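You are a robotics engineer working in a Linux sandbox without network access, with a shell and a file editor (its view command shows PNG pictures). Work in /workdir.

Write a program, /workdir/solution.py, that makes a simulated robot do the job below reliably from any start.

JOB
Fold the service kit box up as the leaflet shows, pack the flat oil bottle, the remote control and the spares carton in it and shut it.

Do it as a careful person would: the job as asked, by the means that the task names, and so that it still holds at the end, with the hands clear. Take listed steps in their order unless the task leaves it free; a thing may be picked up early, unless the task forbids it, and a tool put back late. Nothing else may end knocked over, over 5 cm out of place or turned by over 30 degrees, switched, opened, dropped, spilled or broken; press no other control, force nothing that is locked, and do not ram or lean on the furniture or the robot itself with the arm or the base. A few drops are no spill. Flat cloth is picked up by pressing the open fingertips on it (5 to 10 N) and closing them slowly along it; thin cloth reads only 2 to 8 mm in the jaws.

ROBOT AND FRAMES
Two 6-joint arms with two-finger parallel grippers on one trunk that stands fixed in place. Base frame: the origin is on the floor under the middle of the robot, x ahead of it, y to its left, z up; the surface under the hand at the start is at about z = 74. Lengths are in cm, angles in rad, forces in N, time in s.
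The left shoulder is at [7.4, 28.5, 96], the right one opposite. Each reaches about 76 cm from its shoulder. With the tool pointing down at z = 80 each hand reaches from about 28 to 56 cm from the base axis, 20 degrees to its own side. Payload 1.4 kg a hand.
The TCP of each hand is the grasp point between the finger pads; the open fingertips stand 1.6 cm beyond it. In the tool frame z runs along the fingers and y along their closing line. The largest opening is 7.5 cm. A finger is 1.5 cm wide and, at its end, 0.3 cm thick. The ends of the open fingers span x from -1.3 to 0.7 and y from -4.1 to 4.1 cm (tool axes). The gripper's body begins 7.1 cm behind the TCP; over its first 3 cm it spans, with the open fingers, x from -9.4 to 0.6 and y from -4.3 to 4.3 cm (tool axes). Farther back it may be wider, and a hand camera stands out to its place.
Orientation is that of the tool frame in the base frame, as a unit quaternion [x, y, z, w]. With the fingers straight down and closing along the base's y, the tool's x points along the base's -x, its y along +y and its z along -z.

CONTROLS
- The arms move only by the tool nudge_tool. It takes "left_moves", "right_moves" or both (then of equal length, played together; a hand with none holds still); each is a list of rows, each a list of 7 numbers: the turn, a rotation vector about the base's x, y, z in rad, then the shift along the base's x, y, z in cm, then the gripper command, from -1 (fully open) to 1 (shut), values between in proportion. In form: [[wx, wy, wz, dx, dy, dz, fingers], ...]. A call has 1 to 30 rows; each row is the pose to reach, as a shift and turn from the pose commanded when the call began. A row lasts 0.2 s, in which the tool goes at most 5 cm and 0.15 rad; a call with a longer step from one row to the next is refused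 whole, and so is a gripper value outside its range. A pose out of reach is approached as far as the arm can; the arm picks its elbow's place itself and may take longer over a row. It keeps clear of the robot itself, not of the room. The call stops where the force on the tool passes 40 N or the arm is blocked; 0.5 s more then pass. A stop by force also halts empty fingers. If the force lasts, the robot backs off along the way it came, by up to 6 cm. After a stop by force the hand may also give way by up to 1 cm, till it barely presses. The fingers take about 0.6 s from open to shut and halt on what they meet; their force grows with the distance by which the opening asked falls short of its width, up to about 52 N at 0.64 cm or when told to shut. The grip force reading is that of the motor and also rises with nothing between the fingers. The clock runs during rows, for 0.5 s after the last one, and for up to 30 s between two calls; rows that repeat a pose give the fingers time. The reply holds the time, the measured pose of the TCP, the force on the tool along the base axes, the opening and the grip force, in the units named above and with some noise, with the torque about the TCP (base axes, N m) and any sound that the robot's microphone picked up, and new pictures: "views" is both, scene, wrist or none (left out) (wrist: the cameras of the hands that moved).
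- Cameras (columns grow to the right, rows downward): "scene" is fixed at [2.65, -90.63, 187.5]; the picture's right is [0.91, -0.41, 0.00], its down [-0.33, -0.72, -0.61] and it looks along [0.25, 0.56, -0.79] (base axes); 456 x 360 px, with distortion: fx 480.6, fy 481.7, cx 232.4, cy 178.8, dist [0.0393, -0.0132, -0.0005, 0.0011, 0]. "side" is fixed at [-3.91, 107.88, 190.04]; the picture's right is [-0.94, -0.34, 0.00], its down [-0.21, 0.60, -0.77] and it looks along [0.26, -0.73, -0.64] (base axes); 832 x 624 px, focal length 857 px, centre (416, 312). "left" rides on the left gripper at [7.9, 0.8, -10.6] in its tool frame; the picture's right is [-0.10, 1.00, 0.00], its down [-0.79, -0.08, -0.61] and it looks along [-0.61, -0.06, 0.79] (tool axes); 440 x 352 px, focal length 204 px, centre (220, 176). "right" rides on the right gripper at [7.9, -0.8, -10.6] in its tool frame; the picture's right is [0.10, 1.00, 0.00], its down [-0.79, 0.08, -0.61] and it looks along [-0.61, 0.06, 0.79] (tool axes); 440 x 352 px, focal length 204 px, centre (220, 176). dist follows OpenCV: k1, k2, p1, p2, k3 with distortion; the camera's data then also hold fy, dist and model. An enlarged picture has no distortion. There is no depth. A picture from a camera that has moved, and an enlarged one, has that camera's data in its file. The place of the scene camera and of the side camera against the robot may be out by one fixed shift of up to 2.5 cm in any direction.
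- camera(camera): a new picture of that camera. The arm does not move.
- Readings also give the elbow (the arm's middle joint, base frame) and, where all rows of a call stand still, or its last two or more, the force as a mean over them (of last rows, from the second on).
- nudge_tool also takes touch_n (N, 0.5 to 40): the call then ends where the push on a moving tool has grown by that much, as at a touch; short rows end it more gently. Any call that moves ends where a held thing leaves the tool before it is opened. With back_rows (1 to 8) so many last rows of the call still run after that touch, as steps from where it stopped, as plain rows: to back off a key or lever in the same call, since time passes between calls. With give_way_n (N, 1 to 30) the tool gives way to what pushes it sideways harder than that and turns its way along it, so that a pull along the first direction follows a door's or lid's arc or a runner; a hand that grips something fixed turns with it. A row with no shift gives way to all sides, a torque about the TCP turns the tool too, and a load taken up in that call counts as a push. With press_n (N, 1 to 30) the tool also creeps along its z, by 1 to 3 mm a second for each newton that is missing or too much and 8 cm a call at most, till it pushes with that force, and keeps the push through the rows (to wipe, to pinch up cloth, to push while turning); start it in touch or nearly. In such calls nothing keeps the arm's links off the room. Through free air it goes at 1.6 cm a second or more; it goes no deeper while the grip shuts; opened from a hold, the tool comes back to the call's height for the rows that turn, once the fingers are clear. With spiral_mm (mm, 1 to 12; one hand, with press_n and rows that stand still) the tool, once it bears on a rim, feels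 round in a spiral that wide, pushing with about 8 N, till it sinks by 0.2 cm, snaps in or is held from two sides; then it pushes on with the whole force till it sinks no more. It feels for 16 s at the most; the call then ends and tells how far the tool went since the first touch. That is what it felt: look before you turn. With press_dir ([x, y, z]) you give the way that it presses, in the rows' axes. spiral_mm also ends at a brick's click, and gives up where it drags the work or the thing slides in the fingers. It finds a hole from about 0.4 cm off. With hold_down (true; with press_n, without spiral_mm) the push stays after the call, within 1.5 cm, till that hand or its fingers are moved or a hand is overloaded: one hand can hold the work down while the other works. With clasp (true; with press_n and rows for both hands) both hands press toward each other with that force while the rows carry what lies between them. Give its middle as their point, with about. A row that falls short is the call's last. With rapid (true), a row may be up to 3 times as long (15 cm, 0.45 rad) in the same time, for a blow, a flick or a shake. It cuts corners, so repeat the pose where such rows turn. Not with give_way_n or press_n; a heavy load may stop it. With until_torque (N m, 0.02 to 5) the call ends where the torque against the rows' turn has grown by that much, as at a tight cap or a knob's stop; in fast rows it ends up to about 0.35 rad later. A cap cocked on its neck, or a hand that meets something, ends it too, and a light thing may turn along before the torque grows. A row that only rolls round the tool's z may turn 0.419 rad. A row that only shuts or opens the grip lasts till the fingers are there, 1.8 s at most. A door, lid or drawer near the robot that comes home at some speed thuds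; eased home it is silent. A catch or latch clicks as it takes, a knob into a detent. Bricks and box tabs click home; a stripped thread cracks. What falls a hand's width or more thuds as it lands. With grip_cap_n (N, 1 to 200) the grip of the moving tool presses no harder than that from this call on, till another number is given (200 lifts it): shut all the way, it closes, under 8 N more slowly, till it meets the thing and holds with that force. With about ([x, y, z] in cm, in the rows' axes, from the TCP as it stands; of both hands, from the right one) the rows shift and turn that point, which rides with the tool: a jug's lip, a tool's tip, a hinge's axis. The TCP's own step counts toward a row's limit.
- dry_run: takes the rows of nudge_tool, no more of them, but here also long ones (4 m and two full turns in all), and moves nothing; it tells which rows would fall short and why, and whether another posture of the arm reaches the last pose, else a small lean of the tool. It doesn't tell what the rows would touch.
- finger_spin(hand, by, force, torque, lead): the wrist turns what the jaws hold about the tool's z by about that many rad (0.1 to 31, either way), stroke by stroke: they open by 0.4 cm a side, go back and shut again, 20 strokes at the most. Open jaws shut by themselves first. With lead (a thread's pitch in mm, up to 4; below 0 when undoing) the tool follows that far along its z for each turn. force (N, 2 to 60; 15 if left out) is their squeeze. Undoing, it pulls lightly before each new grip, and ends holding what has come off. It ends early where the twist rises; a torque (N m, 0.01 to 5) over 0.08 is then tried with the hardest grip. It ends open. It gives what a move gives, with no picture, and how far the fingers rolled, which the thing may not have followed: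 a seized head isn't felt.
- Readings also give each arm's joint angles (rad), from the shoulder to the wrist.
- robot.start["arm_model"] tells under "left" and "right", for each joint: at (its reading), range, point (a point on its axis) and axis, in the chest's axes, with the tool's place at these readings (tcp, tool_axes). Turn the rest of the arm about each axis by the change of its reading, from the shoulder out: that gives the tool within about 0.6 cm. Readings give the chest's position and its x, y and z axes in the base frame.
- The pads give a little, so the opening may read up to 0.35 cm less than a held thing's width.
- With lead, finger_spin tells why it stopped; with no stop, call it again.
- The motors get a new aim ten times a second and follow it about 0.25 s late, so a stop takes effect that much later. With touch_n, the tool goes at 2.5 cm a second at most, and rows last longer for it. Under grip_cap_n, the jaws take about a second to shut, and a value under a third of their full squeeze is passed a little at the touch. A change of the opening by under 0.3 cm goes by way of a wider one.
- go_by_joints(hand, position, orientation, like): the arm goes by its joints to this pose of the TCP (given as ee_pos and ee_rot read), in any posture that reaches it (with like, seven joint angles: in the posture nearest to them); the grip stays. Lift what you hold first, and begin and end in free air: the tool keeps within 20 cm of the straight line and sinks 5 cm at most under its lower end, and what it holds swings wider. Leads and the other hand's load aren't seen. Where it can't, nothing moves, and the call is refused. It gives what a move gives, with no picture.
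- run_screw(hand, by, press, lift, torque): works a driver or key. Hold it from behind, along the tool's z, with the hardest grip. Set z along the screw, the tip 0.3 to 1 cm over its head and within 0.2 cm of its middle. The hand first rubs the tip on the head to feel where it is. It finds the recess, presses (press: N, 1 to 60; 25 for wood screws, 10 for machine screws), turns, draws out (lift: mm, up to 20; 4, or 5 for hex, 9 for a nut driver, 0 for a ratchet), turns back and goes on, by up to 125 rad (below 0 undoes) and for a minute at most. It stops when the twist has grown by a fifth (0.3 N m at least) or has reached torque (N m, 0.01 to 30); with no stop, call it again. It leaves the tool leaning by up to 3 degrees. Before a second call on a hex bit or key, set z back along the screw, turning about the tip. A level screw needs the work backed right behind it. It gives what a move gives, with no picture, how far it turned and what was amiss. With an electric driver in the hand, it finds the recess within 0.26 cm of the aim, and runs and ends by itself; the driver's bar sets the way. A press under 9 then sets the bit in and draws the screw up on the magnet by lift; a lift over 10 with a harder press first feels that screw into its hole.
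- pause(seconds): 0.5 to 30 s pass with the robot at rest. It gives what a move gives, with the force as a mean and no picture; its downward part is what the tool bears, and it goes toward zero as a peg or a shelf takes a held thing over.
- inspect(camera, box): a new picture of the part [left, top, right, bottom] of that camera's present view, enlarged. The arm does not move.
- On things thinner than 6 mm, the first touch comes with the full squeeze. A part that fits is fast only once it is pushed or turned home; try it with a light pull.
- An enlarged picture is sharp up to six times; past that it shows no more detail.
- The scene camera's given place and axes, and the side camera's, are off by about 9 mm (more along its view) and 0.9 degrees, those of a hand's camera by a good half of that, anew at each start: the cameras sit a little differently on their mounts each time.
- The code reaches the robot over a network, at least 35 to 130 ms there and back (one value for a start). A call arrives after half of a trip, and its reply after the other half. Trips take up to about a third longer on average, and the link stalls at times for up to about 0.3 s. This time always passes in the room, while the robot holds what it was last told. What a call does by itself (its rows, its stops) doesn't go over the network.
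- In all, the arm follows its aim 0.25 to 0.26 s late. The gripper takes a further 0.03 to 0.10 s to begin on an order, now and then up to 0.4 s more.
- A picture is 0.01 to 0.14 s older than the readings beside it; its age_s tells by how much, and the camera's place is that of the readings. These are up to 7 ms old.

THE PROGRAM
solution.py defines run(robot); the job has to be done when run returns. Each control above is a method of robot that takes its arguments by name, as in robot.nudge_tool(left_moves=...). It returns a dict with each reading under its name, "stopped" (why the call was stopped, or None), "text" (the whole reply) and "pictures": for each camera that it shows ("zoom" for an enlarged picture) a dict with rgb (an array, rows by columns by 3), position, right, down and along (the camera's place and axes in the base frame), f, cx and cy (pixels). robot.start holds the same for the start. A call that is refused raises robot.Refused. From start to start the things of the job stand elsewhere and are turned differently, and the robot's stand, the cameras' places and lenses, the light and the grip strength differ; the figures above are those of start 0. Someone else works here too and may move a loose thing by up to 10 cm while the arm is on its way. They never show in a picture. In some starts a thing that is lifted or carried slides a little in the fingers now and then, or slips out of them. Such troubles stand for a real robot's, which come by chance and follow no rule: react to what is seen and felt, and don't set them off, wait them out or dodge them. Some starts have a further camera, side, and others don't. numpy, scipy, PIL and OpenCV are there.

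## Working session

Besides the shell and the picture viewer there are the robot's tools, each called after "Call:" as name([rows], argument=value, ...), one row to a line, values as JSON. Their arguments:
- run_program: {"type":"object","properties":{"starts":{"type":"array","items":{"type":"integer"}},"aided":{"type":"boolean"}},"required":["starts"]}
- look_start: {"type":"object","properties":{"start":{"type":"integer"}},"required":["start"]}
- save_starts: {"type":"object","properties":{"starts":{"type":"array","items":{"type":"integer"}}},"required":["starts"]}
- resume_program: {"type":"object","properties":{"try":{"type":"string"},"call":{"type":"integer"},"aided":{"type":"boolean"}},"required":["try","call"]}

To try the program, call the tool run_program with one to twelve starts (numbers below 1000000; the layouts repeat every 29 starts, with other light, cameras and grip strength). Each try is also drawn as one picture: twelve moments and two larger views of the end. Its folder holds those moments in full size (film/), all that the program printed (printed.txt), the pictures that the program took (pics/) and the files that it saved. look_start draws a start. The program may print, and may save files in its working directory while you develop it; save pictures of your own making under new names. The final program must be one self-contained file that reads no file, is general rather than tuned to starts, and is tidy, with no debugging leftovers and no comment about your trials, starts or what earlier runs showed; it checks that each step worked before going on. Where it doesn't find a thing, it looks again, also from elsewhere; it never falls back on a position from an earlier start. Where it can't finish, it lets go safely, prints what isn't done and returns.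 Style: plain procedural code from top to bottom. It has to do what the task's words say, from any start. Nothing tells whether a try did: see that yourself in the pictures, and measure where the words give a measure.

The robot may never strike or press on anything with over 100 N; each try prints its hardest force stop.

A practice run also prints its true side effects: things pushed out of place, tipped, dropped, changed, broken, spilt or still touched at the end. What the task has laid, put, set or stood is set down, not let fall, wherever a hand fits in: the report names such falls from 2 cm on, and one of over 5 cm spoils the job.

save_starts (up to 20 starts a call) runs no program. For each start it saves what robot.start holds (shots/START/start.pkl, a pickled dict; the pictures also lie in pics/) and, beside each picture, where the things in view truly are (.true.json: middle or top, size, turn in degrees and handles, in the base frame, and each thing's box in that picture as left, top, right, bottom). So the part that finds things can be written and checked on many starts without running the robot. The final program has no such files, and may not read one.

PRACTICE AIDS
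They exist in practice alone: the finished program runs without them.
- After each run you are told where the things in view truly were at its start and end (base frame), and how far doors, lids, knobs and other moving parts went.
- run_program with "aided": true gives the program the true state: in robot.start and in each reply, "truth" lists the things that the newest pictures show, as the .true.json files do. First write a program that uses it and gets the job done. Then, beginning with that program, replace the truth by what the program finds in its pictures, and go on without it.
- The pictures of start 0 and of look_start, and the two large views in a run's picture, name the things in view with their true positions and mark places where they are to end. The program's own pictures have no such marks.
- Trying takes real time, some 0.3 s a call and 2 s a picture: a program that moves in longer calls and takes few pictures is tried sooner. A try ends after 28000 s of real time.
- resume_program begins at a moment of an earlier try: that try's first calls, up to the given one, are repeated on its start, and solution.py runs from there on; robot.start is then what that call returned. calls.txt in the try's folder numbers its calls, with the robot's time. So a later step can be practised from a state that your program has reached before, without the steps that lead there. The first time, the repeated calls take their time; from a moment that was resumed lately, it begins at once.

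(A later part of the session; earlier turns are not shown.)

```bash
cd /workdir; cat dev/p4_fold.py
```

```text
# ---------------------------------------------------------------- sliding the box

def passage(target, share):
    """The estimates with the box part of the way to a target (x, y, turn); it turns first."""
    now = S['est']['box']
    return {**S['est'], 'box': now + (target - now) * vec(share, share, min(1.5 * share, 1))}


def crease(name):
    """A point of a panel's crease, its axis, the way the unfolded panel lies from it, and the inner normal there."""
    parent, point, axis, _ = PANELS[name]
    R, t = panel_frames(S['est'])[parent]
    return t + R @ vec(*point, 0), R @ axis, R @ cross(Z, axis), R[:, 2]


def askew(axis, out, tilt, lean, finger):
    """Fingers down across a crease: tilted over it, leaning along it, the given finger on the outside."""
    return turn(axis, tilt) @ turn(out, lean) @ tool_axes(-Z, finger * out)


def slide(target):
    """The hands press on the two ends of the card and slide it to the target."""
    change = target - S['est']['box']
    steps = 2 + int((np.linalg.norm(change[:2]) + 25 * abs(change[2])) / 3)

    def way(hand, spot, lean, swing):
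        places = [origin + axes @ vec(*spot, CARD) for origin, axes in (box_frame(passage(target, k / steps)) for k in range(steps + 1))]
        goals = [aim(p, natural(hand, p, lean, 0, swing), f=-8 * Z) for p in places]
        for a, b in zip(goals, goals[1:]):
            b['f'] = b['f'] + capped(20 * (b['p'] - a['p']), 4)
        return goals

    ways = {}
    for hand, sign in zip(HANDS, (1, -1)):
        ys = (27, 21) if sign * box_dir(0, 1)[1] > 0 else (-12.5, -7, -2)
        spots = [(x, y) for x in (-7, -4, 0, 4, 7) for y in ys if on_box(x, y)[0] > S['edge'] + 3]
        option = choose(way, (spots, (0, 0.2, 0.4, 0.6), (-0.25, 0, 0.25)),
                        lambda hand, spot, lean, swing: 0.01 * abs(spot[0]) - 0.02 * abs(spot[1]) + 0.3 * lean ** 2
                        + 0.1 * abs(swing + 0.25 * sign), (hand,))[1]
        ways[hand] = way(hand, *option)
        say('slide', hand, option[0], option[1:])
    withdraw()
    fly({hand: by_joints(hand, above(hand, ways[hand][0], 7)) for hand in HANDS})
    move(still=2, **{hand: [above(hand, way[0], 0.5), above(hand, way[0], 0.2), way[0]] for hand, way in ways.items()})
    if max(np.linalg.norm(miss(hand)) for hand in HANDS) > 1.6:
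        raise Trouble('the hands did not come down on the card')
    more = {hand: np.zeros(3) for hand in HANDS}
    for k in [*range(1, steps + 1), steps, steps, steps]:
        move(step=0.8, **{hand: {**way[k], 'f': way[k]['f'] + more[hand]} for hand, way in ways.items()}); trace('left'); trace('right')
        for hand in HANDS:
            more[hand] = capped(more[hand] - capped(0.9 * miss(hand) * vec(1, 1, 0), 2), 5)
        if k == steps and max(np.linalg.norm(miss(hand)[:2]) for hand in HANDS) < 0.5:
            break
    move(**{hand: [{'f': np.zeros(3)}, above(hand, way[-1], 7)] for hand, way in ways.items()})
    S['est']['box'] = target.copy()


def drag(target):
    """A hand takes one of the upright side walls and draws the box to the target."""
    def pose(hand, name, place, tilt, lean, finger, share, w=0.0):
        origin, axes = box_frame(passage(target, share))
        _, point, axis, _ = PANELS[name]
        return aim(origin + axes @ vec(point[0], place, 2.2), axes @ askew(axis, cross(Z, axis), tilt, lean, finger), w)

    hand, option = choose(lambda hand, *o: [pose(hand, *o, share) for share in (0, 0.5, 1)],
                          (upright_sides(), (-3, 0), (0, 0.15, 0.3), np.arange(-0.6, 0.61, 0.15), (1, -1)),
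                          lambda hand, name, place, tilt, lean, finger: 0.01 * abs(place) + 0.2 * lean ** 2 + 0.5 * tilt, gap_needed=-9)
    say('drag', hand, option)
    withdraw()
    start = pose(hand, *option, 0, 4.6)
    travel(hand, above(hand, start, 6))
    move(**{hand: start})
    move(still=4, grip_cap_n=30, **{hand: {'w': 0}})
    move(step=1.5, **{hand: [pose(hand, *option, share) for share in np.linspace(0.1, 1, 10)]}); trace(hand)
    settle(hand)
    move(still=2, grip_cap_n=200, **{hand: {'w': 3.4}})
    move(**{hand: above(hand, S['goal'][hand], 6)})
    S['est']['box'] = target.copy()


def upright_sides():
    return [name for name in ('side+', 'side-') if 68 < angle(name) < 105]


# Other work places (x, y, turn) to try in turn when a step is out of reach.
OTHER_PLACES = ((38, -12, 0), (38, -7, 0.06), (37, -10, 0.12), (35, -9, -0.08))


def bring(name=None):
    """Have the box at the work place. For a panel on the robot's side, its crease has to lie over the bench
    and clear of the robot; for one on the far side, within reach and clear of the leaflet."""
    side = np.round(crease(name)[2][0]) if name else 0
    if side > 0:
        S['place'][0] = min(S['place'][0], 38.5, S['far'][np.abs(MAP_Y) < 28].min() - 17)
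    least = {-1: max(S['edge'] + 11.7, 37.5), 0: S['edge'] + 9, 1: S['edge'] + 7.5}[side]
    S['place'][0] = max(S['place'][0], least)
    target = S['place'].copy()
    if S['shifts']:
        x, y, turned = OTHER_PLACES[(S['shifts'] - 1) % len(OTHER_PLACES)]
        target = vec(max(min(x, target[0]), least), y * np.cos(target[2]), target[2] + turned * np.cos(target[2]))
    until(lambda: (np.abs(S['est']['box'] - target) < (1.2, 2.2, 0.09)).all(), None, drag if upright_sides() else slide, target,
          tries=4, insist=False)


# ---------------------------------------------------------------- folding

LENGTH = {'side': 4.82, 'wing': 4.05, 'flap': 3.92, 'inner': 4.64, 'front': 10.1}
# Force (N) at the free edge under which a crease gives way.
YIELD = {'side': 4.7, 'wing': 5.2, 'flap': 7, 'inner': 5.5, 'front': 3}
# Points on the shut fingers, from their tips in tool axes.
SHUT = np.array([(x, side * np.interp(h, (0, 3, 7), (0.25, 0.7, 2.3)), -h) for h in np.arange(0, 7, 0.25)
                 for x in np.linspace(0.5, -0.5 - 0.87 * h, 5) for side in (1, -1)])
POSTURES = ((-0.15, 0.05, 0.25, 0.45, 0.65), np.arange(-1.8, 1.9, 0.3), (-0.5, -0.25, 0, 0.25, 0.5))


def springs_back(bent):
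    """The angle at which a crease comes to rest after it was bent so far."""
    return 0.63 * (bent - 12)


def raised(name):
    """The angle by which a panel's free edge stands up, as seen from its crease."""
    if name != 'front':
        return angle(name)
    R, t = panel_frames(S['est'])['inner']
    at, _, out, up = crease('front')
    edge = t + R @ vec(0, -18.3, 0) - at
    return np.arctan2(edge @ up, edge @ out) / DEG


def break_crease(name, places):
    """One fingertip holds the flat card down inside the crease. The other finger grips the panel's cut edge,
    which sticks to it and comes up as the hand tilts over."""
    at, axis, out, up = crease(name)
    length, need = LENGTH[name.strip('+-')], YIELD[name.strip('+-')]
    inside = 6.7 - length

    def pose(place, lean, finger, tilt, w, press=0.0, share=1.0):
        tip = at + place * box_dir(*np.abs(PANELS[name][2])) - inside * out + CARD / 2 * up
        goal = aim(tip, askew(axis, out, tilt * DEG, lean, finger), w + 0.6, -finger, -press * (Z + 0.24 * out))
        return {**goal, 'w': w, 'e': share * goal['e']}

    def span(tilt):
        lift = max(0.1 + inside * np.sin(tilt * DEG), 0)
        return np.sqrt(length ** 2 - lift ** 2) + inside * np.cos(tilt * DEG)

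    hand, (*option, press, top) = choose(
        lambda hand, *o: [pose(*o[:3], -2, 7.4, o[3]), pose(*o[:3], o[4], 6, o[3])],
        (places, np.arange(-0.2, 0.21, 0.05), (1, -1), (20, 17.5, 15), (30, 21)),
        lambda hand, place, lean, finger, press, top: 0.01 * abs(place - np.mean(places)) + 10 * lean ** 2 - 0.03 * press - 0.005 * top)
    say('break', name, hand, option, press, top)
    withdraw()
    # The outer fingertip has to skim the bench: any higher it misses the edge, any lower it sticks there.
    dip = S['dip'].get(name, -2.9 + 0.7 * out @ outward(hand, at))
    shut = span(top) - 1.8
    travel(hand, above(hand, pose(*option, dip, 7.4), 6))
    for again in (True, False):
        start = pose(*option, dip, 7.4)
        move(grip_cap_n=200, **{hand: [{'f': np.zeros(3), 'w': 7.4}, above(hand, start, 0.7)]})
        settle(hand)
        move(step=0.4, **{hand: [start, pose(*option, dip, 7.4, press, 0.8)]}); trace(hand)
        if not -1.2 < miss(hand)[2] < 1.2:
            raise Trouble('the fingers did not come down on the card')
        reply = move(still=6, grip_cap_n=2.5 * need, **{hand: {**pose(*option, dip, 6.4, press, 0.8), 'w': shut}}); trace(hand, 'dip %.1f' % dip)
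        width, met = reply[hand + '_grip_width'], reply[hand + '_finger_force'] > 3
        sticks = met and not 5.85 < width < 6.72
        dip = S['dip'][name] = dip + (0.8 if sticks else -0.6)
        if met and not sticks or not again:
            break
    off = np.clip(width + 0.1 - span(0), -1, 0.3)
    move(**{hand: [{**pose(*option, tilt, span(tilt) + off, press), 'w': shut} for tilt in np.linspace(0, top, 1 + top // 3)]}); trace(hand)
    call('pause', seconds=2)
    move(step=0.7, **{hand: [pose(*option, top, OPEN, 10), pose(*option, 10, OPEN)]})
    move(grip_cap_n=200, **{hand: above(hand, pose(*option, 10, OPEN), 7)}, views=LAST); trace(hand)
    expect({'top': 10} if name == 'inner' else {name: 16})


def push_over(name, places, spots, force, upto):
    """The other hand holds the card down while a finger gets under a panel's raised edge and takes it over."""
    at, axis, out, up = crease(name)
    length, need = LENGTH[name.strip('+-')], YIELD[name.strip('+-')]
    begin, felt = raised(name), np.zeros(3)
    lap = np.clip(length * np.sin(begin * DEG) - 0.2, 0.5, 1.4)

    def pose(place, tilt, lean, finger, a, off=0.0):
        ray, normal = turn(axis, a * DEG) @ out, turn(axis, a * DEG) @ up
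        f = need * np.clip((a - begin) / max(begin + 5, 14), 0, 1) * normal
        if a < 90:
            tip = length * ray - CARD / 2 * normal - np.interp(a, (45, 80), (lap, 1.4)) * up + off * out
            f = f - np.interp(a, (30, 60, 90), (7.5, 3.5, 0)) * ray
        else:
            tip, f = (length - 1.4) * ray - (CARD / 2 + off) * normal, 1.2 * f + 0.1 * normal
        return aim(at + place * box_dir(*np.abs(PANELS[name][2])) + tip + felt, askew(axis, out, tilt, lean, finger),
                   6.5, finger, f * (off == 0))

    hand, option, hold = choose_pair(
        lambda hand, *o: [pose(*o, begin, 0.9), pose(*o, max(begin, 35)), pose(*o, 90), pose(*o, upto)],
        (places, (-0.06, -0.13, -0.2), np.arange(-0.6, 0.61, 0.15), (1, -1)),
        lambda hand, place, tilt, lean, finger: 0.015 * abs(place - np.mean(places)) + 0.5 * lean ** 2 + 0.3 * tilt,
        spots, force, {name: 90}, {name: upto})
    say('push', name, hand, option, 'hold', held(hold))
    withdraw()
    take_hold(OTHER[hand], hold); trace(OTHER[hand])
    felt += S['felt'].get((name, hand), 0)
    S['pushed'] = name
    start = pose(*option, begin, 1)
    travel(hand, above(hand, start, 7))
    move(**{hand: above(hand, start, 0.6)})
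    settle(hand)
    if begin < 40:
        if begin < 20:
            floor = start['p'] + (on_box(0, 0) - working_tip(start)) * Z
            move(step=0.4, still=2, **{hand: {**start, 'p': floor, 'f': -3 * Z}}); trace(hand)
            felt[2] = np.clip(miss(hand)[2], 0, 0.6)
        edge = pose(*option, begin)
        move(step=0.35, still=2, views=V, **{hand: [pose(*option, begin, 1), {**edge, 'f': -2 * out}, {'f': -5 * out}]}); trace(hand)
        if begin < 20 and miss(hand) @ out < -1.9:
            S['felt'][name, hand] = 0
            raise Trouble('the finger passed over the edge')
        if begin < 28:
            felt += np.clip(miss(hand) @ out, -1, 0.8) * out
            S['felt'][name, hand] = felt
        move(step=0.5, views=V, **{hand: [pose(*option, begin + more) for more in (6, 14, 24)]}); trace(hand)
    else:
        move(**{hand: start})
    last = 136 if 'side' in name else upto
    steps = [a for a in (35, 52, 68, 84, 100, 114, 126, 136, 145) if begin + (30 if begin < 40 else 5) < a < last - 3]
    push(hand, [pose(*option, a) for a in steps if a < 80])
    push(hand, [pose(*option, a) for a in steps + [last, last] if a > 80], patience=5)
    for a, harder in ((140, 8), (144, 11), (upto, 13)) if upto > last else ():
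        goal = pose(*option, a)
        move(step=0.5, still=3, views=V, **{hand: {**goal, 'f': harder * unit(goal['f'])}}); trace(hand)
        if np.linalg.norm(miss(hand)) > 3:
            raise Trouble('the %s hand lost its touch' % hand)
        if miss(hand) @ unit(goal['f']) > 0.8:
            break
    if upto > 100:
        call('pause', seconds=12); trace(OTHER[hand])
    back = np.linspace(upto, 0.55 * upto, 4)[1:]
    move(step=1, views=LAST, **{hand: [pose(*option, a, 0.1) for a in back] + [above(hand, pose(*option, back[-1] - 10, 1), 6)]}); trace(hand)
    let_go(OTHER[hand])
    expect({name: springs_back(upto)})


def fold_panel(name):
    """One step toward a folded panel: off the bench if it lies flat, and else over."""
    sign = 1 if '+' in name else -1
    places = {'side': (-5, -2.5, 0, 2.5, 5), 'wing': (19, 21, 23, 25), 'flap': (-3, 0, 3), 'front': (-2, 0, 2)}[name.strip('+-')]
    flat = LENGTH[name.strip('+-')] * np.sin(min(raised(name), 90) * DEG) < (1 if S.pop('pushed', None) == name else 0.5)
    S['breaks'] = S['breaks'] + 1 if flat else 0
    S['shifts'] += S['breaks'] in (3, 6)
    bring(name)
    if flat:
        break_crease('inner' if name == 'front' else name, places)
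    elif 'side' in name:
        push_over(name, places, spots_at(-sign * vec(0, 2, 4, 5.5), (-3, 0, 3)), 22, 148)
    elif 'wing' in name:
        push_over(name, (22, 25), spots_at(sign * vec(-4, -1, 2), (14.5, 17), (2 * sign, 18), 0.02), 17, 153)
    elif name == 'flap':
        push_over(name, (-5, -3, 0, 3, 5), spots_at((-6.5, -4, 0, 4, 6.5), (19, 21), (0, 22)), 19, 92)
    else:
        push_over(name, places, spots_at((-3, 0, 3), (-1, 1, 3, 5, 7)), 22, 92)


def turn_ear(name):
    """The shut fingers go round the corner and take the ear in with them."""
    bring()
    sx, sy = (1 if '+' in name else -1), (1 if 'rear' in name else -1)
    begin, upto = angle(name), 152
    steps = [a for a in (8, 22, 38, 58, 78, 100, 120, 138) if begin < a < upto] + [upto, upto]
    frames = {a: panel_frames(with_angles({name: a}))[name] for a in (begin, 8, 22, 38, 58, 80, 90, 100, 120, *steps)}

    def touch(R, a):
        """The fingertips' place on the blank, and from there to the point of the fingers that meets the ear."""
        share = np.clip(a / 70, 0, 1)
        place = vec(sx * (11.3 + 1.7 * share), sy * (13.1 - 1.4 * share), 0)
        points = SHUT @ R.T @ frames[a][0]
        points = points[(np.abs(place + points)[:, :2] < (14.85, 13.8)).all(1)]
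        return place, points[points[:, 2].argmax()]

    def pose(hand, lean, roll, swing, a, off=0.0, force=0.0):
        R, (axes, origin) = natural(hand, on_box(sx * 10, sy * 9), lean, roll, swing), frames[a]
        place, lead = touch(R, a)
        return aim(origin + axes @ (place - (CARD / 2 + lead[2] + off) * Z), R, f=force * axes[:, 2])

    def cost(hand, lean, roll, swing):
        R = natural(hand, on_box(sx * 10, sy * 9), lean, roll, swing)
        high = max(abs(sum(touch(R, a))[0]) - 10.15 for a in (8, 22, 38))
        return 0.15 * (lean ** 2 + swing ** 2) + 0.3 * max(high - 2.3, 0) + 0.08 * touch(R, upto)[1][2]

    hand, option, hold = choose_pair(
        lambda hand, *o: [pose(hand, *o, begin, 1.2), pose(hand, *o, 58 if begin < 58 else 100), pose(hand, *o, upto)],
        POSTURES, cost, spots_at(-sx * vec(-4, 0, 4), -sy * vec(-2, 2, 6), price=0.005), 20)
    say('ear', name, hand, option, 'hold', held(hold))
    withdraw()
    take_hold(OTHER[hand], hold)
    start = pose(hand, *option, begin, 1.2)
    travel(hand, above(hand, start, 6))
    move(**{hand: start})
    push(hand, [pose(hand, *option, a, 0, 1.5) for a in steps], most=6)
    call('pause', seconds=6)
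    move(step=1, views=LAST, **{hand: [pose(hand, *option, a, 0.1) for a in (120, 90, 80)] + [above(hand, pose(hand, *option, 80), 6)]}); trace(hand)
    let_go(OTHER[hand])
    expect({name: springs_back(upto)})


def stand_up(name):
    """One fingertip holds the base down while the other finger presses a side wall upright."""
    bring(name)
    at, axis, out, up = crease(name)

    def pose(place, tilt, lean, finger, w, force=0):
        R = askew(axis, out, tilt, lean, finger)
        return aim(at + place * box_dir(0, 1) - 1.5 * out + CARD / 2 * up, R, w, -finger, -force * Z)

    hand, option = choose(lambda hand, *o: [pose(*o, 4.5, 10), above(hand, pose(*o, 4.5), 7)],
                          ((-2, 0, 2), (0.03, 0.1, 0.2, 0.3), np.arange(-0.6, 0.61, 0.15), (1, -1)),
                          lambda hand, place, tilt, lean, finger: 0.01 * abs(place) + 0.4 * lean ** 2 + 0.3 * tilt)
    say('stand', name, hand, option)
    withdraw()
    travel(hand, above(hand, pose(*option, 5), 8))
    move(**{hand: [pose(*option, 5), pose(*option, 5, 10)]}); trace(hand)
    shut = 1.5 * np.cos(option[1]) - 4.7 * np.sin(option[1]) - 0.2
    move(step=0.5, still=4, grip_cap_n=4, **{hand: pose(*option, max(shut, 0.5), 10)}); trace(hand)
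    move(step=0.7, grip_cap_n=200, **{hand: [pose(*option, 4.5, 10), pose(*option, 4.5)]})
    move(views=LAST, **{hand: above(hand, pose(*option, 4.5), 8)}); trace(hand)
    expect({name: 88})


def roll_front():
    """One finger raises the front wall and takes the inner wall over the ears; then both squeeze it home."""
    bring()
    axis, out = box_dir(-1, 0), box_dir(0, -1)
    now = vec(angle('front'), angle('top'), angle('inner'))

    def pose(place, lean, finger, angles, tilt, f, off=0.0):
        angles = np.maximum(angles, now * vec(0, 1, 1))
        R, t = panel_frames(with_angles(dict(zip(('front', 'top', 'inner'), angles))))['inner']
        tip = t + R @ vec(place, np.interp(sum(angles), (100, 150), (-16.0, -17.0)), -CARD / 2) + off * out
        w = np.interp(sum(angles), (80, 110), (2, 5.5))
        if sum(angles) > 190:
            w = (on_box(0, -8.3) - tip) @ out / np.cos(tilt * DEG)
        return aim(tip, askew(axis, out, tilt * DEG, lean, finger), w, -finger, box_dir(0, *f))

    def straddle(place, lean, finger, y, z, tilt, w, f):
        return aim(on_box(place, y, z), askew(axis, out, tilt * DEG, lean, finger), w, -finger, box_dir(0, *f))

    def way(hand, *o):
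        if now[1] + now[2] < 70:
            goals = [pose(*o, now, -25, (0, 0), 3.3), pose(*o, now, -25, (0, 0)),
                     pose(*o, (70, now[1] + 4, now[2] + 4), -22, (1.5, 0)), pose(*o, (87, now[1] + 9, now[2] + 9), -15, (3, -1)),
                     pose(*o, (90, 28, 16), -15, (4, -4)), pose(*o, (90, 52, 20), -15, (3, -6.5))]
        else:
            goals = [straddle(*o, y, 6.3, -25, 7, (f, 0)) for y, f in ((-8.5, 0), (-5, 1.5), (-2.1, 3))]
        return goals + [pose(*o, (90, 72, 22), -15, (2.5, -8)), pose(*o, (90, 90, 26), -15, (2.5, -8)),
                        pose(*o, (90, 95, 38), -12, (3, -8)), pose(*o, (90, 95, 55), -6, (3, -6))]

    def squeeze(*o):
        return [straddle(*o, y, z, 8, w, (2, -3)) for y, z, w in ((-5.5, 2.3, 3.4), (-6.1, 2, 2.1), (-6.7, 1.9, 1.4), (-7.3, 1.9, 0.68))]

    hand, option, hold = choose_pair(lambda hand, *o: way(hand, *o)[::2] + squeeze(*o)[::3],
                                     ((-1.5, 0, 1.5), np.arange(-0.45, 0.46, 0.15), (1, -1)),
                                     lambda hand, place, lean, finger: 0.01 * abs(place) + 0.5 * lean ** 2,
                                     spots_at((-3, 0, 3), (1, 3, 5, 7)), 22)
    say('roll', hand, option, 'hold', held(hold))
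    goals = way(hand, *option)
    withdraw()
    take_hold(OTHER[hand], hold); trace(OTHER[hand])
    travel(hand, above(hand, goals[0], 5))
    move(views=V, **{hand: goals[0]}); trace(hand)
    push(hand, goals[1:], gain=0.4)
    heard = ''
    for goal in squeeze(*option):
        heard += move(step=0.5, still=3, views=V, **{hand: goal})['text']; trace(hand)
    for stroke in range(3):
        if stroke and 'heard: click' not in heard:
            move(still=2, **{hand: {**straddle(*option, -7, 2, 8, 1.6, (1, 0))}})
            move(step=0.7, **{hand: straddle(*option, -7, 3, 8, 1.6, (1, 0))}); trace(hand)
        for cap, down in ((9, 3), (12, 10), (16, 16), (20, 22), (12, 22)):
            if 'heard: click' not in heard:
                heard += move(step=0.5, still=4, grip_cap_n=cap, views=V, **{hand: {'w': 0, 'f': box_dir(0, 1, -down)}})['text']; trace(hand)
    move(still=2, grip_cap_n=200, **{hand: {'w': 3, 'f': np.zeros(3)}})
    move(views=LAST, **{hand: above(hand, S['goal'][hand], 9)}); trace(hand)
    let_go(OTHER[hand])
    expect({'front': 90, 'top': 80, 'inner': 99})


def raise_back():
    """One hand takes the flap and lifts the lid and the back wall by it."""
    bring()
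    begin = max(angle('back'), 0)
    frames = {a: panel_frames(with_angles({'back': max(a, begin)}))['flap'] for a in range(0, 91, 10)}

    def pose(hand, place, lean, finger, first, top, a, w=0.0, force=0.0):
        axes, origin = frames[a]
        tilt = max(first, angle('flap') - 90 + a)
        return aim(origin + axes @ vec(place, 29.4, 0), askew(box_dir(1, 0), box_dir(0, 1), tilt * DEG, lean, finger), w,
                   f=force * turn(box_dir(1, 0), a * DEG) @ box_dir(0, 0.5, 1))

    hand, option, hold = choose_pair(
        lambda hand, *o: [pose(hand, *o, a) for a in (0, o[-1], 30)],
        ((-4, 0, 4), np.arange(-0.6, 0.61, 0.15), (1, -1), (-30, -22), (60, 70, 80, 90)),
        lambda hand, place, lean, finger, first, top: 0.005 * abs(place) + 0.3 * lean ** 2 + 0.003 * (first - top),
        spots_at((-4, 0, 4), (-3, 0)), 16)
    say('raise', hand, option, 'hold', held(hold))
    withdraw()
    take_hold(OTHER[hand], hold)
    start, top = pose(hand, *option, 0, 4), option[-1]
    start['p'] = start['p'] + box_dir(0, 0.5, 0.6)
    travel(hand, {**start, 'p': start['p'] - 6 * start['R'][:, 2]})
    move(**{hand: start}); trace(hand)
    move(still=5, grip_cap_n=25, **{hand: pose(hand, *option, 0)}); trace(hand)
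    move(step=1.2, **{hand: [pose(hand, *option, a, 0, 1.5) for a in range(10, top + 1, 10)]}); trace(hand)
    call('pause', seconds=8)
    move(step=1.2, **{hand: [pose(hand, *option, a) for a in range(top - 10, top // 2 - 5, -10)]}); trace(hand)
    move(still=2, grip_cap_n=200, **{hand: {'w': 4}})
    away = S['goal'][hand]['p'] - 5 * S['goal'][hand]['R'][:, 2]
    move(views=LAST, **{hand: [{'p': away}, {'p': away + 3 * Z}]}); trace(hand)
    let_go(OTHER[hand])
    expect({'back': 0.3 * top})
```

```bash
cd /workdir; cat dev/p5_pack.py dev/p6_job.py; cat dev/d0.py
```

```text
# ---------------------------------------------------------------- the things to be packed

def footprint(name, pose, across=0.0, along=0.0):
    """Points on the bench under a thing at a pose (x, y, turn), with a border round it."""
    half = vec(ITEMS[name][0] / 2 + across, ITEMS[name][1] / 2 + along, 0)
    grid = np.array([(x, y, 0) for x in np.linspace(-1, 1, 5) for y in np.linspace(-1, 1, 7)]) * half
    return grid @ turn(Z, pose[2]).T + vec(*pose[:2], S['est']['table'][0])


def hover(hand, name, goal, heights):
    """Come down over a thing step by step and look at it each time; goal() gives the hand's goal from its pose."""
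    for height in heights:
        for _ in range(3):
            before, wanted = S['items'][name], above(hand, goal(), height)
            if margin(hand, goal()) < -0.02:
                raise Trouble('the %s is out of reach' % name)
            far = np.linalg.norm(wanted['p'] - S['goal'][hand]['p']) > 8
            views = wrist_views(travel(hand, wanted, 'wrist') if far else move(views='wrist', **{hand: wanted}))
            found = find_item(name, views, before)
            if found is None:
                S['items'][name] = None
                raise Trouble('the %s is not where it was' % name)
            found[2] = before[2] + (found[2] - before[2] + np.pi / 2) % np.pi - np.pi / 2
            S['items'][name] = found
            if np.linalg.norm(found[:2] - before[:2]) < 0.25 * height:
                break


def draw_in(name):
    """The shut fingertips press on a thing that lies far off and draw it nearer, past the box and the other things."""
    _, length, height, body, _, _ = ITEMS[name]
    hand = 'left' if S['items'][name][1] > 0 else 'right'
    things = np.vstack([card_balls()[0]] + [footprint(n, pose) for n, pose in S['items'].items() if n != name and pose is not None])

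    def path(aside):
        x, y, turned = S['items'][name]
        ends = [vec(x, y, S['est']['table'][0] + height + 0.25) + way * (2 * body - length) / 4 * turn(Z, turned)[:, 1] for way in (1, -1)]
        p = min(ends, key=lambda p: np.linalg.norm(p - SHOULDER[hand]))
        out = outward(hand, p)
        return np.linspace(p, p - np.clip((p - SHOULDER[hand]) @ out - 46, 4, 20) / np.cos(aside) * turn(Z, aside) @ out, 5)

    def way(hand, lean, roll, aside):
        points = path(aside)
        return [aim(p, natural(hand, p, lean, roll), f=-7 * Z + capped(p - points[0], 2)) for p in points]

    def cost(hand, lean, roll, aside):
        points = np.vstack([footprint(name, S['items'][name]) + p - path(aside)[0] for p in path(aside)])
        return 0.3 * lean ** 2 + 0.1 * abs(aside) + 0.1 * max(4 - cdist(points[:, :2], things[:, :2]).min(), 0)

    option = choose(way, (np.arange(0, 1.11, 0.1), (-1.57, -1.2, 0, 1.2, 1.57), (0, -0.3, 0.3, -0.6, 0.6)), cost, (hand,), 2)[1]
    say('draw', name, hand, option)
    withdraw()
    hover(hand, name, lambda: way(hand, *option)[0], (7, 2.5))
    goals = way(hand, *option)
    move(**{hand: above(hand, goals[0], 0.8)})
    settle(hand)
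    move(step=0.5, still=2, **{hand: goals[0]}); trace(hand)
    if miss(hand)[2] < -1.2:
        raise Trouble('the fingertips missed the %s' % name)
    move(step=1, **{hand: [{'f': goals[1]['f']}] + goals[1:]}); trace(hand)
    drawn = S['items'][name] + (goals[-1]['p'] - goals[0]['p']) * vec(1, 1, 0)
    views = wrist_views(move(views='wrist', **{hand: [{'f': np.zeros(3)}, above(hand, goals[-1], 8)]}))
    S['items'][name] = find_item(name, views, drawn)


def grip_pose(pose, z, way, lean, w, swing=0.0):
    """Fingers across a thing that lies at a pose (x, y, turn) on a surface at height z."""
    R = tool_axes(-Z, way * turn(Z, pose[2])[:, 0]) @ turn(X, swing) @ turn(Y, lean)
    return aim(vec(*pose[:2], z + 0.45 + 0.5 * abs(lean)) + 0.6 * np.tan(lean) * unit(R[:, 0] * vec(1, 1, 0)), R, w)


def carry(name, target, z):
    """Take a thing across its width and set it down at a target (x, y, turn) on a surface at height z."""
    width = ITEMS[name][0]

    def ends(hand, first, second, lean, swing):
        return [grip_pose(S['items'][name], S['est']['table'][0], first, lean, width + 2.6, swing),
                grip_pose(target, z, second, lean, width + 1)]

    try:
        hand, option = choose(ends, ((1, -1), (1, -1), np.arange(-0.45, 0.46, 0.15), (-0.15, 0, 0.15)),
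                              lambda hand, first, second, lean, swing: 0.3 * lean ** 2 + 3 * swing ** 2)
    except OutOfReach:
        return draw_in(name)
    say('carry', name, hand, option)
    withdraw()
    hover(hand, name, lambda: ends(hand, *option)[0], (8, 2.8))
    take, put = ends(hand, *option)
    settle(hand)
    move(step=0.8, **{hand: take}); trace(hand)
    if miss(hand)[2] > 0.8:
        raise Trouble('a finger came down on the %s' % name)
    move(still=5, grip_cap_n=25, **{hand: {'w': 0}}); trace(hand)
    holds = lambda: abs(S['reply'][hand + '_grip_width'] - width + 0.15) < 0.6
    if not holds():
        raise Trouble('the fingers missed the %s' % name)
    S['carrying'], S['items'][name] = hand, None
    move(**{hand: above(hand, {**take, 'w': 0}, 3.5)})
    if holds():
        travel(hand, above(hand, {**put, 'w': 0}, 3.5)); trace(hand)
    if not holds():
        raise Trouble('the %s slipped out of the fingers' % name)
    settle(hand)
    move(step=0.8, **{hand: [{**put, 'w': 0}, {'f': -3 * Z}]}); trace(hand)
    S['carrying'], S['items'][name] = None, target.copy()
    move(still=3, grip_cap_n=200, **{hand: {'w': put['w'], 'f': np.zeros(3)}})
    views = wrist_views(move(views='wrist', **{hand: above(hand, put, 9)})); trace(hand)
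    S['items'][name] = find_item(name, views, target)


def seek(name):
    """Find a thing again: in the last pictures, or else from more and more places."""
    views = S.pop('views', [])
    for stations, least in (((), 0.55), (LOOKOUTS, 0.55), (MORE_LOOKOUTS, 0.4)):
        if stations:
            withdraw()
            views = views + look_around(stations)
        S['items'][name] = find_item(name, views, least=least)
        if S['items'][name] is not None:
            return
    raise Trouble('the %s is nowhere to be seen' % name)


def in_the_way(points, place):
    """Which of the points the blank passes over on its way to the work place, or the fingers do there."""
    hit = np.zeros(len(points), bool)
    for share in np.linspace(0, 1, 9):
        origin, axes = box_frame(passage(place, share))
        x, y, _ = ((points - origin) @ axes).T
        for half, low, high in ((15, -13.5, 13.5), (13.5, 13.5, 27), (9.8, -18.6, 32)) + ((6, -22.5, 35.5), (17.5, -15.5, 26)) * int(share):
            hit |= (np.abs(x) < half) & (y > low) & (y < high)
    return hit


def choose_place():
    """Where to work on the box: square to the robot, within both arms' reach, and with few things in the way."""
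    turned = np.pi * np.round(S['est']['box'][2] / np.pi)
    x = min(np.clip(S['edge'] + 12, 38, 42), S['far'][np.abs(MAP_Y) < 28].min() - 17)
    places = [vec(x, y * np.cos(turned), turned) for y in (-9, -11, -7)]
    return min(places, key=lambda place: sum(in_the_way(footprint(n, pose), place).any() for n, pose in S['items'].items()))


def free_place(name):
    """A bare part of the bench for a thing that lies in the box's way; None if it may as well stay."""
    now = S['items'][name]
    if not in_the_way(footprint(name, now), S['place']).any():
        return None
    shoulder = SHOULDER['left' if now[1] > 0 else 'right']
    others = np.vstack([footprint(n, pose) for n, pose in S['items'].items() if n != name and pose is not None] + [np.zeros(3)])
    places = [vec(x, shoulder[1] + y, turned) for x in range(24, 58, 2) for y in range(-22, 23, 2) for turned in (0, np.pi / 2)]
    places.sort(key=lambda p: abs(np.linalg.norm(p[:2] - shoulder[:2]) - 36) + 0.5 * np.linalg.norm(p[:2] - now[:2]))
    for place in places:
        points = footprint(name, place, 2, 0.5)
        cells = np.int32((points[:, :2] - (MAP_X[0], MAP_Y[0])) / 0.5)
        if (S['free'][cells[:, 0], cells[:, 1]].all() and np.linalg.norm(place[:2] - shoulder[:2]) < 52
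                and cdist(points, others).min() > 2 and not in_the_way(points, S['place']).any()):
            return place


def park(name):
    if S['items'][name] is None:
        return seek(name)
    say('park', name, free_place(name))
    carry(name, free_place(name), S['est']['table'][0])


def pack(name):
    if S['items'][name] is None:
        return seek(name)
    bring()
    carry(name, vec(*on_box(*ITEMS[name][5])[:2], S['est']['box'][2]), on_box(0, 0, CARD)[2])


def packed(name):
    if S['items'][name] is None:
        return False
    origin, axes = box_frame()
    return (np.abs((footprint(name, S['items'][name]) - origin) @ axes)[:, :2] < (10.8, 8.8)).all()


# ---------------------------------------------------------------- shutting

def lid_angles(total, flap=None):
    """The lid turned by a total angle from lying flat: first the back wall rises, then the lid bends."""
    return {'back': min(total, 90), 'lid': max(total - 90, 0), 'flap': angle('flap') if flap is None else flap}


def bear_on(frame, place, R, edge):
    """Where the shut fingers' tips are when they touch a lid panel from outside, over a place on it,
    and how far they then stand off the card."""
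    axes, origin = frame
    points = SHUT @ R.T @ axes
    lead = points[(place[1] + points[:, 1] > edge[0]) & (place[1] + points[:, 1] < edge[1]), 2].max()
    return origin + axes @ vec(*place, -CARD / 2 - lead), lead


def lower_lid(upto=145):
    """The shut fingers take the lid up and over while the other hand holds the front wall down."""
    begin = min(angle('back') + angle('lid'), upto - 1)
    frames = {a: panel_frames(with_angles(lid_angles(a)))['lid'] for a in (30, 45, 60, 75, 90, 105, 118, 130, 138, upto)}
    frames[begin] = panel_frames(S['est'])['lid']

    def pose(hand, lean, roll, swing, a, force=2.0):
        R = natural(hand, on_box(0, 5), lean, roll, swing)
        tip, lead = bear_on(frames[a], (0, np.interp(a, (20, 60, 110, 145), (26.9, 26.0, 26.0, 24))), R, (13, 28.3))
        return {**aim(tip, R, f=force * frames[a][0] @ vec(0, -np.interp(a, (30, 60), (1.5, 0)), 1)), 'lead': lead}

    hand, option, hold = choose_pair(
        lambda hand, *o: [pose(hand, *o, a) for a in (begin, 90, 118, upto)], POSTURES,
        lambda hand, lean, roll, swing: 0.15 * (lean ** 2 + swing ** 2) + 0.1 * pose(hand, lean, roll, swing, 90)['lead'],
        [(0.003 * abs(x), on_box(x, -7.95, 5.1)) for x in (-6, -3, 0, 3, 6)], 12, lid_angles(118), lid_angles(132), lid_angles(upto))
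    say('lower', hand, option, 'hold', held(hold))
    withdraw()
    take_hold(OTHER[hand], hold); trace(OTHER[hand])
    start = pose(hand, *option, begin, 0)
    start['p'] = start['p'] + box_dir(0, 4)
    travel(hand, above(hand, start, 6))
    move(**{hand: start})
    for part in ((begin, 30, 45, 60, 75), (90, 105, 118), (130, 138, upto)):
        way = [pose(hand, *option, a) for a in part if a >= begin]
        if way:
            move(step=1.2, views=V, **{hand: way}); trace(hand)
    call('pause', seconds=8)
    back_off(OTHER[hand], 6)
    expect(lid_angles(upto))
    return hand


def stand_behind(hand):
    """The shut fingers stand on the bench against the back wall, as a post. Returns their goal."""
    def post(hand, lean, roll, swing, force=0.0):
        R = natural(hand, on_box(0, 9), lean, roll, swing)
        points = SHUT @ R.T @ box_frame()[1]
        lead = [-points[(points[:, 2] > low) & (points[:, 2] < 4.9), 1].min() for low in (-9, 3.9)]
        return {**aim(on_box(0, 8.5 + lead[0], -points[:, 2].min()), R, f=force * box_dir(0, -0.2, -1)), 'lead': lead}

    card = card_balls()[0]
    card = card[card[:, 2] > on_box(0, 0, 6.5)[2]], 0.3
    posts = ranked(hand, lambda hand, *o: [post(hand, *o, 20)], POSTURES,
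                   lambda hand, *o: 0.2 * (o[0] ** 2 + o[2] ** 2) + 0.1 * post(hand, *o)['lead'][0] - 0.5 * np.diff(post(hand, *o)['lead'])[0])
    option = next((f[1] for f in posts if gap(arm_balls(hand, f[2][0]), card) > 0), None)
    if option is None:
        raise OutOfReach('there is no room behind the box')
    stand = post(hand, *option)
    say('post', option, stand['lead'], stand['R'][:, 2])
    near = lambda y, z: above(hand, {**stand, 'p': stand['p'] + box_dir(0, y)}, z)
    move(**{hand: [near(2, 14), near(2.5, 8), near(1.5, 0.6), near(0, 0.5)]})
    settle(hand)
    move(still=2, **{hand: [stand, post(hand, *option, 20)]}, views=V); trace(hand)
    S['est']['box'] = S['est']['box'] + box_dir(0, 0.2)
    return [near(0, 0), near(2, 1), near(2, 9)]


def tuck_flap(rear):
    """The front hand takes the lid over, with one fingertip on the flap and the other on the lid itself.
    It presses the flap in and leads it down behind the front wall, while the rear hand stands behind the box."""
    front, rests, now, width = OTHER[rear], angle('flap'), 90 + angle('lid'), 3.6

    def pose(hand, place, lean, finger, tilt, a, b, push=(0, 0), off=0.0):
        R, frames = askew(box_dir(1, 0), box_dir(0, -1), tilt * DEG, lean, finger), panel_frames(with_angles(lid_angles(a, b)))
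        across, (axes, origin) = -finger * width * R[:, 1], frames['flap']
        low = min((across @ -frames['lid'][0][:, 2] - CARD / 2) / np.sin(b * DEG), 2.4)
        tip = origin + axes @ vec(place, 28.27 + low, -CARD / 2 - off)
        return aim(tip + 0.5 * abs(lean) * Z, R, width, finger, box_dir(0, *push))

    def press(hand, place, lean, finger, tilt, a, force):
        R = askew(box_dir(1, 0), box_dir(0, -1), tilt * DEG, lean, finger)
        axes, origin = panel_frames(with_angles(lid_angles(a)))['lid']
        return aim(origin + axes @ vec(place, 25.2, -CARD / 2) + 0.5 * abs(lean) * Z, R, width, -finger, -force * Z)

    busy = arm_balls(rear, S['goal'][rear])
    options = ranked(front, lambda hand, *o: [pose(hand, *o, now, rests), pose(hand, *o[:3], 25, 165, 112, (5, -3)), press(hand, *o[:3], -8, 180, 10)],
                     ((-3, 0, 3), np.arange(-0.45, 0.46, 0.15), (1, -1), (25, 35, 45)),
                     lambda hand, place, lean, finger, tilt: 0.01 * abs(place) + 0.4 * lean ** 2 + 0.003 * tilt)
    option = next((f[1] for f in options if gap(arm_balls(front, f[2][0]), busy) > 1.5), None)
    if option is None:
        raise OutOfReach('the flap cannot be reached')
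    say('tuck', option)
    start = pose(front, *option, now, rests, off=2)
    move(**{front: [{**start, 'p': start['p'] + box_dir(0, -7, 1)}, {'p': start['p'] + box_dir(0, -2, 1)}]}, views=V); trace(front)
    move(step=1, **{front: [pose(front, *option, now, rests, off=1), pose(front, *option, now + 3, rests + 8, (2, -3))]}, views=V); trace(front)
    back_off(rear, 5)
    away, option = stand_behind(rear), option[:3]
    push(front, [pose(front, *option, 25, *step) for step in
                 ((150, 72, (3, -3)), (153, 90, (4, -3)), (156, 104, (5, -3)), (160, 112, (5, -3)), (164, 113, (5, -3)),
                  (168, 112, (5, -3)), (171, 106, (4, -3)))], most=14)
    peek()
    push(front, [press(front, *option, *step) for step in ((20, 173, 2), (10, 176, 2), (-2, 178, 2), (-8, 180, 2), (-8, 180, 2))], most=14)
    call('pause', seconds=10)
    peek()
    move(**{rear: away}, views=V); trace(rear)
    move(step=0.7, **{front: [{'f': np.zeros(3)}, above(front, S['goal'][front], 0.7)]}, views=V); trace(front)
    move(step=0.7, **{front: above(front, S['goal'][front], 6)}, views=V); trace(front)
    expect({'back': 90, 'lid': 90, 'flap': 90})


def shut_lid():
    bring()
    tuck_flap(lower_lid())


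# ---------------------------------------------------------------- the job

def find_everything():
    views = []
    for stations in (LOOKOUTS, MORE_LOOKOUTS, LOOKOUTS):
        withdraw()
        views += look_around(stations)
        withdraw()
        if find_blank(views[-2 * len(stations):]) and np.median(survey()) > 0.4:
            break
    else:
        raise Trouble('the flat box is not to be made out')
    map_bench(views)
    for name in ITEMS:
        S['views'] = views
        seek(name)
    observe()


def make_room():
    S['place'] = choose_place()
    say('place', S['place'], 'edge', S['edge'], 'far', S['far'].min())
    for name in ITEMS:
        until(lambda: S['items'][name] is not None and free_place(name) is None, None, park, name)


def fold_box():
    for name in sorted(('side+', 'side-'), key=lambda name: crease(name)[2][0]):
        until(lambda: angle(name) > 80, name, fold_panel, name, tries=9)
        until(lambda: angle(name) > 85, name, fold_panel, name, tries=2, insist=False)
    for name in ('ear+', 'ear-', 'rear+', 'rear-'):
        until(lambda: angle(name) > 76, name, turn_ear, name)
    for name in ('side+', 'side-'):
        until(lambda: angle(name) > 84.5, name, stand_up, name, tries=2, insist=False)
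    until(lambda: raised('front') > 30, 'front', fold_panel, 'front', tries=9)
    for name in ('side+', 'side-'):
        until(lambda: angle(name) > 84.5, name, stand_up, name, tries=2, insist=False)
    until(lambda: angle('front') > 80 and angle('top') + angle('inner') > 160, 'front', roll_front)
    for name in ('rear+', 'rear-'):
        until(lambda: angle(name) > 78, name, turn_ear, name)
    for name, least in (('wing+', 84), ('wing-', 84), ('flap', 35)):
        until(lambda: angle(name) > least, name, fold_panel, name, tries=9)
    until(lambda: angle('back') + angle('lid') > 13, 'lid', raise_back)


def pack_box():
    for name in ITEMS:
        until(lambda: packed(name), None, pack, name, tries=8)


def shut_box():
    until(lambda: angle('back') > 80 and angle('back') + angle('lid') > 172, 'lid', shut_lid, tries=TRIES)


def job(robot):
    start_estimates(robot.start)
    start_arms(robot)
    steps = [('finding the box and the things', find_everything), ('making room', make_room),
             ('folding the box', fold_box), ('packing it', pack_box), ('shutting it', shut_box)]
    try:
        while steps:
            steps[0][1]()
            steps.pop(0)
        withdraw()
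        print('The box is folded, packed and shut.')
    except (Trouble, GivenUp) as why:
        print('Stopped because %s. Not done: %s.' % (why, ', '.join(step[0] for step in steps)))
        say('STOPPED', why)
        release()

# ======== development harness
import pickle, time, traceback, base64
LOG = []
MOCK = False
V = 'wrist'
LAST = 'wrist'
TRIES = 3
AID = True
_call = call
def call(name, **args):
    r = _call(name, **args)
    S['n'] = S.get('n', 0) + 1
    rec = {k: v for k, v in r.items() if k not in ('pictures', 'text')}
    rec['pics'] = {c: {a: b for a, b in p.items() if a != 'rgb'} for c, p in (r.get('pictures') or {}).items()}
    if not MOCK:
        for c, p in (r.get('pictures') or {}).items():
            cv2.imwrite('c%03d_%s.png' % (S['n'], c), p['rgb'][:, :, ::-1])
        LOG.append((S['n'], name, args, rec, pickle.dumps({k: v for k, v in S.items() if k not in ('robot', 'reply', 'views', 'scene', 'free', 'T') and not k.startswith('_')})))
    T = things(r); S.setdefault('T', {}).update(T)
    if r.get('stopped'): say('STOP', r['stopped'][:110])
    snd = [l for l in r['text'].split('\n') if l and name == 'nudge_tool' and not l.startswith(('left_', 'right_', 'chest', 'time_s')) and 'joints allow' not in l and 'stops so far' not in l and not r.get('stopped')]
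    if snd: say('NOTE', snd)
    return r
_take_view = take_view
def take_view(camera, pic):
    v = _take_view(camera, pic) if 'rgb' in pic else {'hand': camera}
    v['n'] = S.get('n', 0)
    return v
def note(kind, **data):
    if not MOCK: LOG.append((S.get('n', 0), kind, data, {}, pickle.dumps({k: v for k, v in S.items() if k not in ('robot', 'reply', 'views', 'scene', 'free') and not k.startswith('_')})))
def ids(views): return [(v['n'], v['hand']) for v in views]
def say(*a):
    with open('out.txt', 'a') as f: f.write('[%d] ' % S.get('n', 0) + ' '.join(str(np.round(x, 2)) if isinstance(x, (np.ndarray, float)) else str(tuple(round(float(y), 2) if isinstance(y, float) else y for y in x)) if isinstance(x, (tuple, list)) else str(x) for x in a) + '\n')
NAMES = {'left side': 'side-', 'right side': 'side+', 'left front ear': 'ear-', 'right front ear': 'ear+', 'left back ear': 'rear-', 'right back ear': 'rear+', 'front wall': 'front', 'wall top': 'top', 'inner wall': 'inner', 'back wall': 'back', 'lid': 'lid', 'lid flap': 'flap', 'left lid wing': 'wing-', 'right lid wing': 'wing+', 'flat oil bottle': 'oil bottle'}
def things(r):
    out = {}
    for x in r.get('truth') or []:
        n = x['name'].replace('service kit ', '').replace('box ', '')
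        if NAMES.get(n, n) in PANELS or NAMES.get(n, n) in ITEMS or n == 'box': out[NAMES.get(n, n)] = x
    return out
def true_box(T):
    b = T['box']; a = np.radians(b['yaw']); num = []
    for n in ('front', 'back'):
        if n in T: num.append((vec(*T[n]['pivot']) - b['centre']) * (1 if n == 'back' else -1))
    for n in ('side+', 'side-'):
        if n in T: num.append(turn(Z, np.pi / 2) @ (vec(*T[n]['pivot']) - b['centre']) * (1 if n == 'side+' else -1))
    if num:
        d = np.sum(num, 0); a2 = np.arctan2(-d[0], d[1]); a += np.clip((a2 - a + np.pi) % (2 * np.pi) - np.pi, -.009, .009)
    return vec(*b['centre'][:2], a)
def hinges(r, T=None):
    T = T or things(r); out = []
    for n in CREASES + ['box']:
        if n in T:
            t = '%s=%.0f' % (n, T[n]['now']) if n != 'box' else 'box %s %s t%s' % (T['box']['centre'], T['box']['yaw'], T['box']['tilt'])
            if t.replace('-0', '0') != S.setdefault('_h', {}).get(n, n + '=0'): out.append(t)
            S['_h'][n] = t.replace('-0', '0')
    return ' '.join(out)
def peek(tag='', rad=16):
    if MOCK or 'side' not in S['cams']: return
    p = S['cams']['side']; L = (on_box(0, 0, 3) - p['position']) @ np.column_stack([p['right'], p['down'], p['along']]); u, v = p['f'] * L[:2] / L[2] + [p['cx'], p['cy']]; s = p['f'] * rad / L[2]
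    r = call('inspect', camera='side', box=[int(max(0, u - s * 1.3)), int(max(0, v - s)), int(min(832, u + s * 1.3)), int(min(624, v + s))]); say(tag, 'peek', hinges(r))
def run(robot):
    np.set_printoptions(suppress=True, linewidth=200)
    try:
        if RESUME:
            S.update(pickle.loads(base64.b64decode(RESUME))); S['robot'] = robot; S['reply'] = robot.start
            S.setdefault('shifts', 0)
            if 'edge' in S: S['free'] = true_free()
        else:
            if not MOCK: pickle.dump({k: v for k, v in robot.start.items()}, open('start.pkl', 'wb'))
            S['cams'] = {c: {a: b for a, b in p.items() if a != 'rgb'} for c, p in robot.start['pictures'].items()}
            S['T'] = things(robot.start)
        main(robot)
    except Exception:
        say(traceback.format_exc())
    finally:
        say('END', S['reply']['time_s'])
        if not MOCK: pickle.dump(LOG, open('log.pkl', 'wb'))
def held(hold): return (S['_free'], *(box_frame()[1].T @ (hold['p'] - on_box(0, 0)))[:2], *hold['R'][:2, 2])
def trace(h, tag=''):
    if MOCK: return
    r = S['reply']; o, A = box_frame(); g = S['goal'][h]; R = hand_pose(h)[1]
    f = lambda v, k=1: ','.join('%.*f' % (k, x) for x in v)
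    z = A.T @ R[:, 2]; want = g['p'] + g['e'] * g['R'][:, 1]
    say(tag, h[0].upper(), f(A.T @ (want - o)), 'miss', f(A.T @ (fingertip(h) - want)), 'tilt', f(np.degrees(np.arctan2(z[:2], -z[2])), 0), 'w', r[h + '_grip_width'], '%.0fN' % r[h + '_finger_force'],
        'f', f(A.T @ g['f'], 0), 'F', f(A.T @ vec(*r.get(h + '_mean force', r[h + '_ft_force'])), 0), hinges(r))
LAYOUT = [(48.9, -0.1), (47.8, 7.6), (40.8, -7.7), (46.6, -1.6), (46.8, 1.0), (44.8, -10.8), (48.4, -14.9), (41.3, -7.9), (46.2, -12.2), (41.1, -7.5), (45.5, -19.4), (33.7, -17.7), (39.0, -18.0), (41.3, -12.5), (47.6, -1.7), (47.0, -3.3), (49.7, -14.3), (45.3, -8.2), (47.5, -9.7), (38.1, 8.0), (43.0, -7.5), (51.2, -11.6), (41.1, 8.3), (38.4, -16.5), (46.2, -6.3), (50.3, -16.5), (52.7, 5.4), (37.8, -1.9), (44.3, -2.1)]
EDGES = [23,23,21,25,34,23,25,21,22,19,27,18.5,17,28.5,25,31,27,28,29,24.5,23,33.5,24,18,30,22,31,17,25]
FEET = [(70,-2,72,-34),(66,-8,76,26),(56,36,65,-4),(71,29,73,-12),(76,4,80,36),(68,27,72,-12),(66,-26,70,12),(60,-30,72,5),(69,-38,69,5),(64,15,66,-24),(72,20,78,-20),(53,14,67,-25),(59,27,65,-15),(72,22,74,-22),(66,23,73,-15),(71,15,77,-30),(70,20,76,-20),(73,6,73,-32),(70,-7,72,30),(63,-30,72,8),(62,31,73,-8),(71,17,79,-22),(63,21,69,-12),(55,-22,60,20),(70,-22,78,15),(65,10,66,-28),(72,11,76,-28),(60,18,70,-14),(66,0,74,35)]
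def gauged(b):
    g, at = S['gauge'], S['anchor']
    return np.r_[(turn(Z, g[2]) @ vec(*(b[:2] - at[:2]), 0))[:2] + at[:2] + g[:2], b[2] + g[2]]
def true_free():
    x, y = np.meshgrid(MAP_X, MAP_Y, indexing='ij')
    return (x > S['edge'] + 1) & (x < S['far'][None] - 2) & (y > -48) & (y < 42) & ((y < 32) | (x < 42))
_find_blank, _map_bench, _find_item, _survey, _track = find_blank, map_bench, find_item, survey, track
def wrap(a, p=2 * np.pi): return (a + p / 2) % p - p / 2
def find_blank(views):
    note('find_blank', views=ids(views))
    ok = MOCK or _find_blank(views)
    if 'box' in S['T']:
        S['anchor'] = true_box(S['T']); S['gauge'] = np.zeros(3); S['anchor'][2] = S['est']['box'][2] + wrap(S['anchor'][2] - S['est']['box'][2])
        if MOCK: S['est']['box'] = S['anchor'].copy()
        S['lay'] = int(np.argmin(np.linalg.norm(np.array(LAYOUT) - S['anchor'][:2], axis=1)))
    say('blank', ok, S['est']['box'], S.get('anchor'))
    return ok
def survey():
    a = np.ones(1) if MOCK else _survey()
    if 'anchor' in S: S['gauge'] = S['est']['box'] - S['anchor']
    say('layout', S.get('lay'), 'gauge', S.get('gauge'), S['est']['table'], 'agree', a)
    return a
def map_bench(views):
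    note('map_bench', views=ids(views))
    if not MOCK: return _map_bench(views)
    S['edge'] = EDGES[S['lay']] + S['gauge'][0]; x0, y0, x1, y1 = FEET[S['lay']]
    ends = sorted([(y0, x0), (y1, x1)])
    S['far'] = np.where((MAP_Y > ends[0][0] - 2) & (MAP_Y < ends[1][0] + 2), np.interp(MAP_Y, *zip(*ends)), 200.0)
    S['free'] = true_free()
def find_item(name, views, near=None, least=0.4):
    note('find_item', name=name, views=ids(views), near=near)
    if MOCK and near is not None: return near.copy()
    if MOCK and S['items'].get(name) is not None: return S['items'][name]
    x = S['T'].get(name); b = x and gauged(vec(*x['centre'][:2], np.radians(x['yaw'])))
    if MOCK: return b
    f = _find_item(name, views, near, least)
    if x and f is not None:
        d = f - b; d[2] = wrap(d[2], np.pi); say('item', name, f, 'err', d, *(['z', x['centre'][2], 'tilt', x['tilt']] if x['tilt'] > 3 else []), 'WRONG' * bool(np.abs(d * (1, 1, 10)).max() > 2))
    else: say('item', name, f, 'true', b, 'NONE' * (f is None))
    return f
def track(views, name):
    note('track', name=name, views=ids(views))
    if MOCK: return np.ones(1)
    a = _track(views, name); T = S['T']
    if 'box' not in T:
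        say('SEEN t=%.0f' % S['reply']['time_s'], a, S['est']['box'], ' '.join('%s=%.0f' % (n, angle(n)) for n in CREASES if abs(angle(n)) > 2.5))
        return a
    b = gauged(true_box(T)); d = S['est']['box'] - b; d[2] = wrap(d[2])
    tol = lambda n: 5 if 'side' in n or 'wing' in n else 9 if 'ear' in n or n == 'front' else 16
    off = {n: T[n]['now'] for n in CREASES if n in T and abs(T[n]['now'] - angle(n)) > tol(n)}
    now = {n: round(T[n]['now']) for n in CREASES if n in T}; was = S.get('_was', {}); S['_was'] = now
    say('SEEN t=%.0f' % S['reply']['time_s'], a, S['est']['box'], 'err', d, *['TILT %s' % T['box']['tilt']] * (T['box']['tilt'] > 3),
        ' '.join('%s=%.0f/%.0f' % (n, v, angle(n)) for n, v in now.items() if abs(v - was.get(n, 0)) > 2 or n in off or n == name), *['WRONG', *off] * bool(off))
    return a
```

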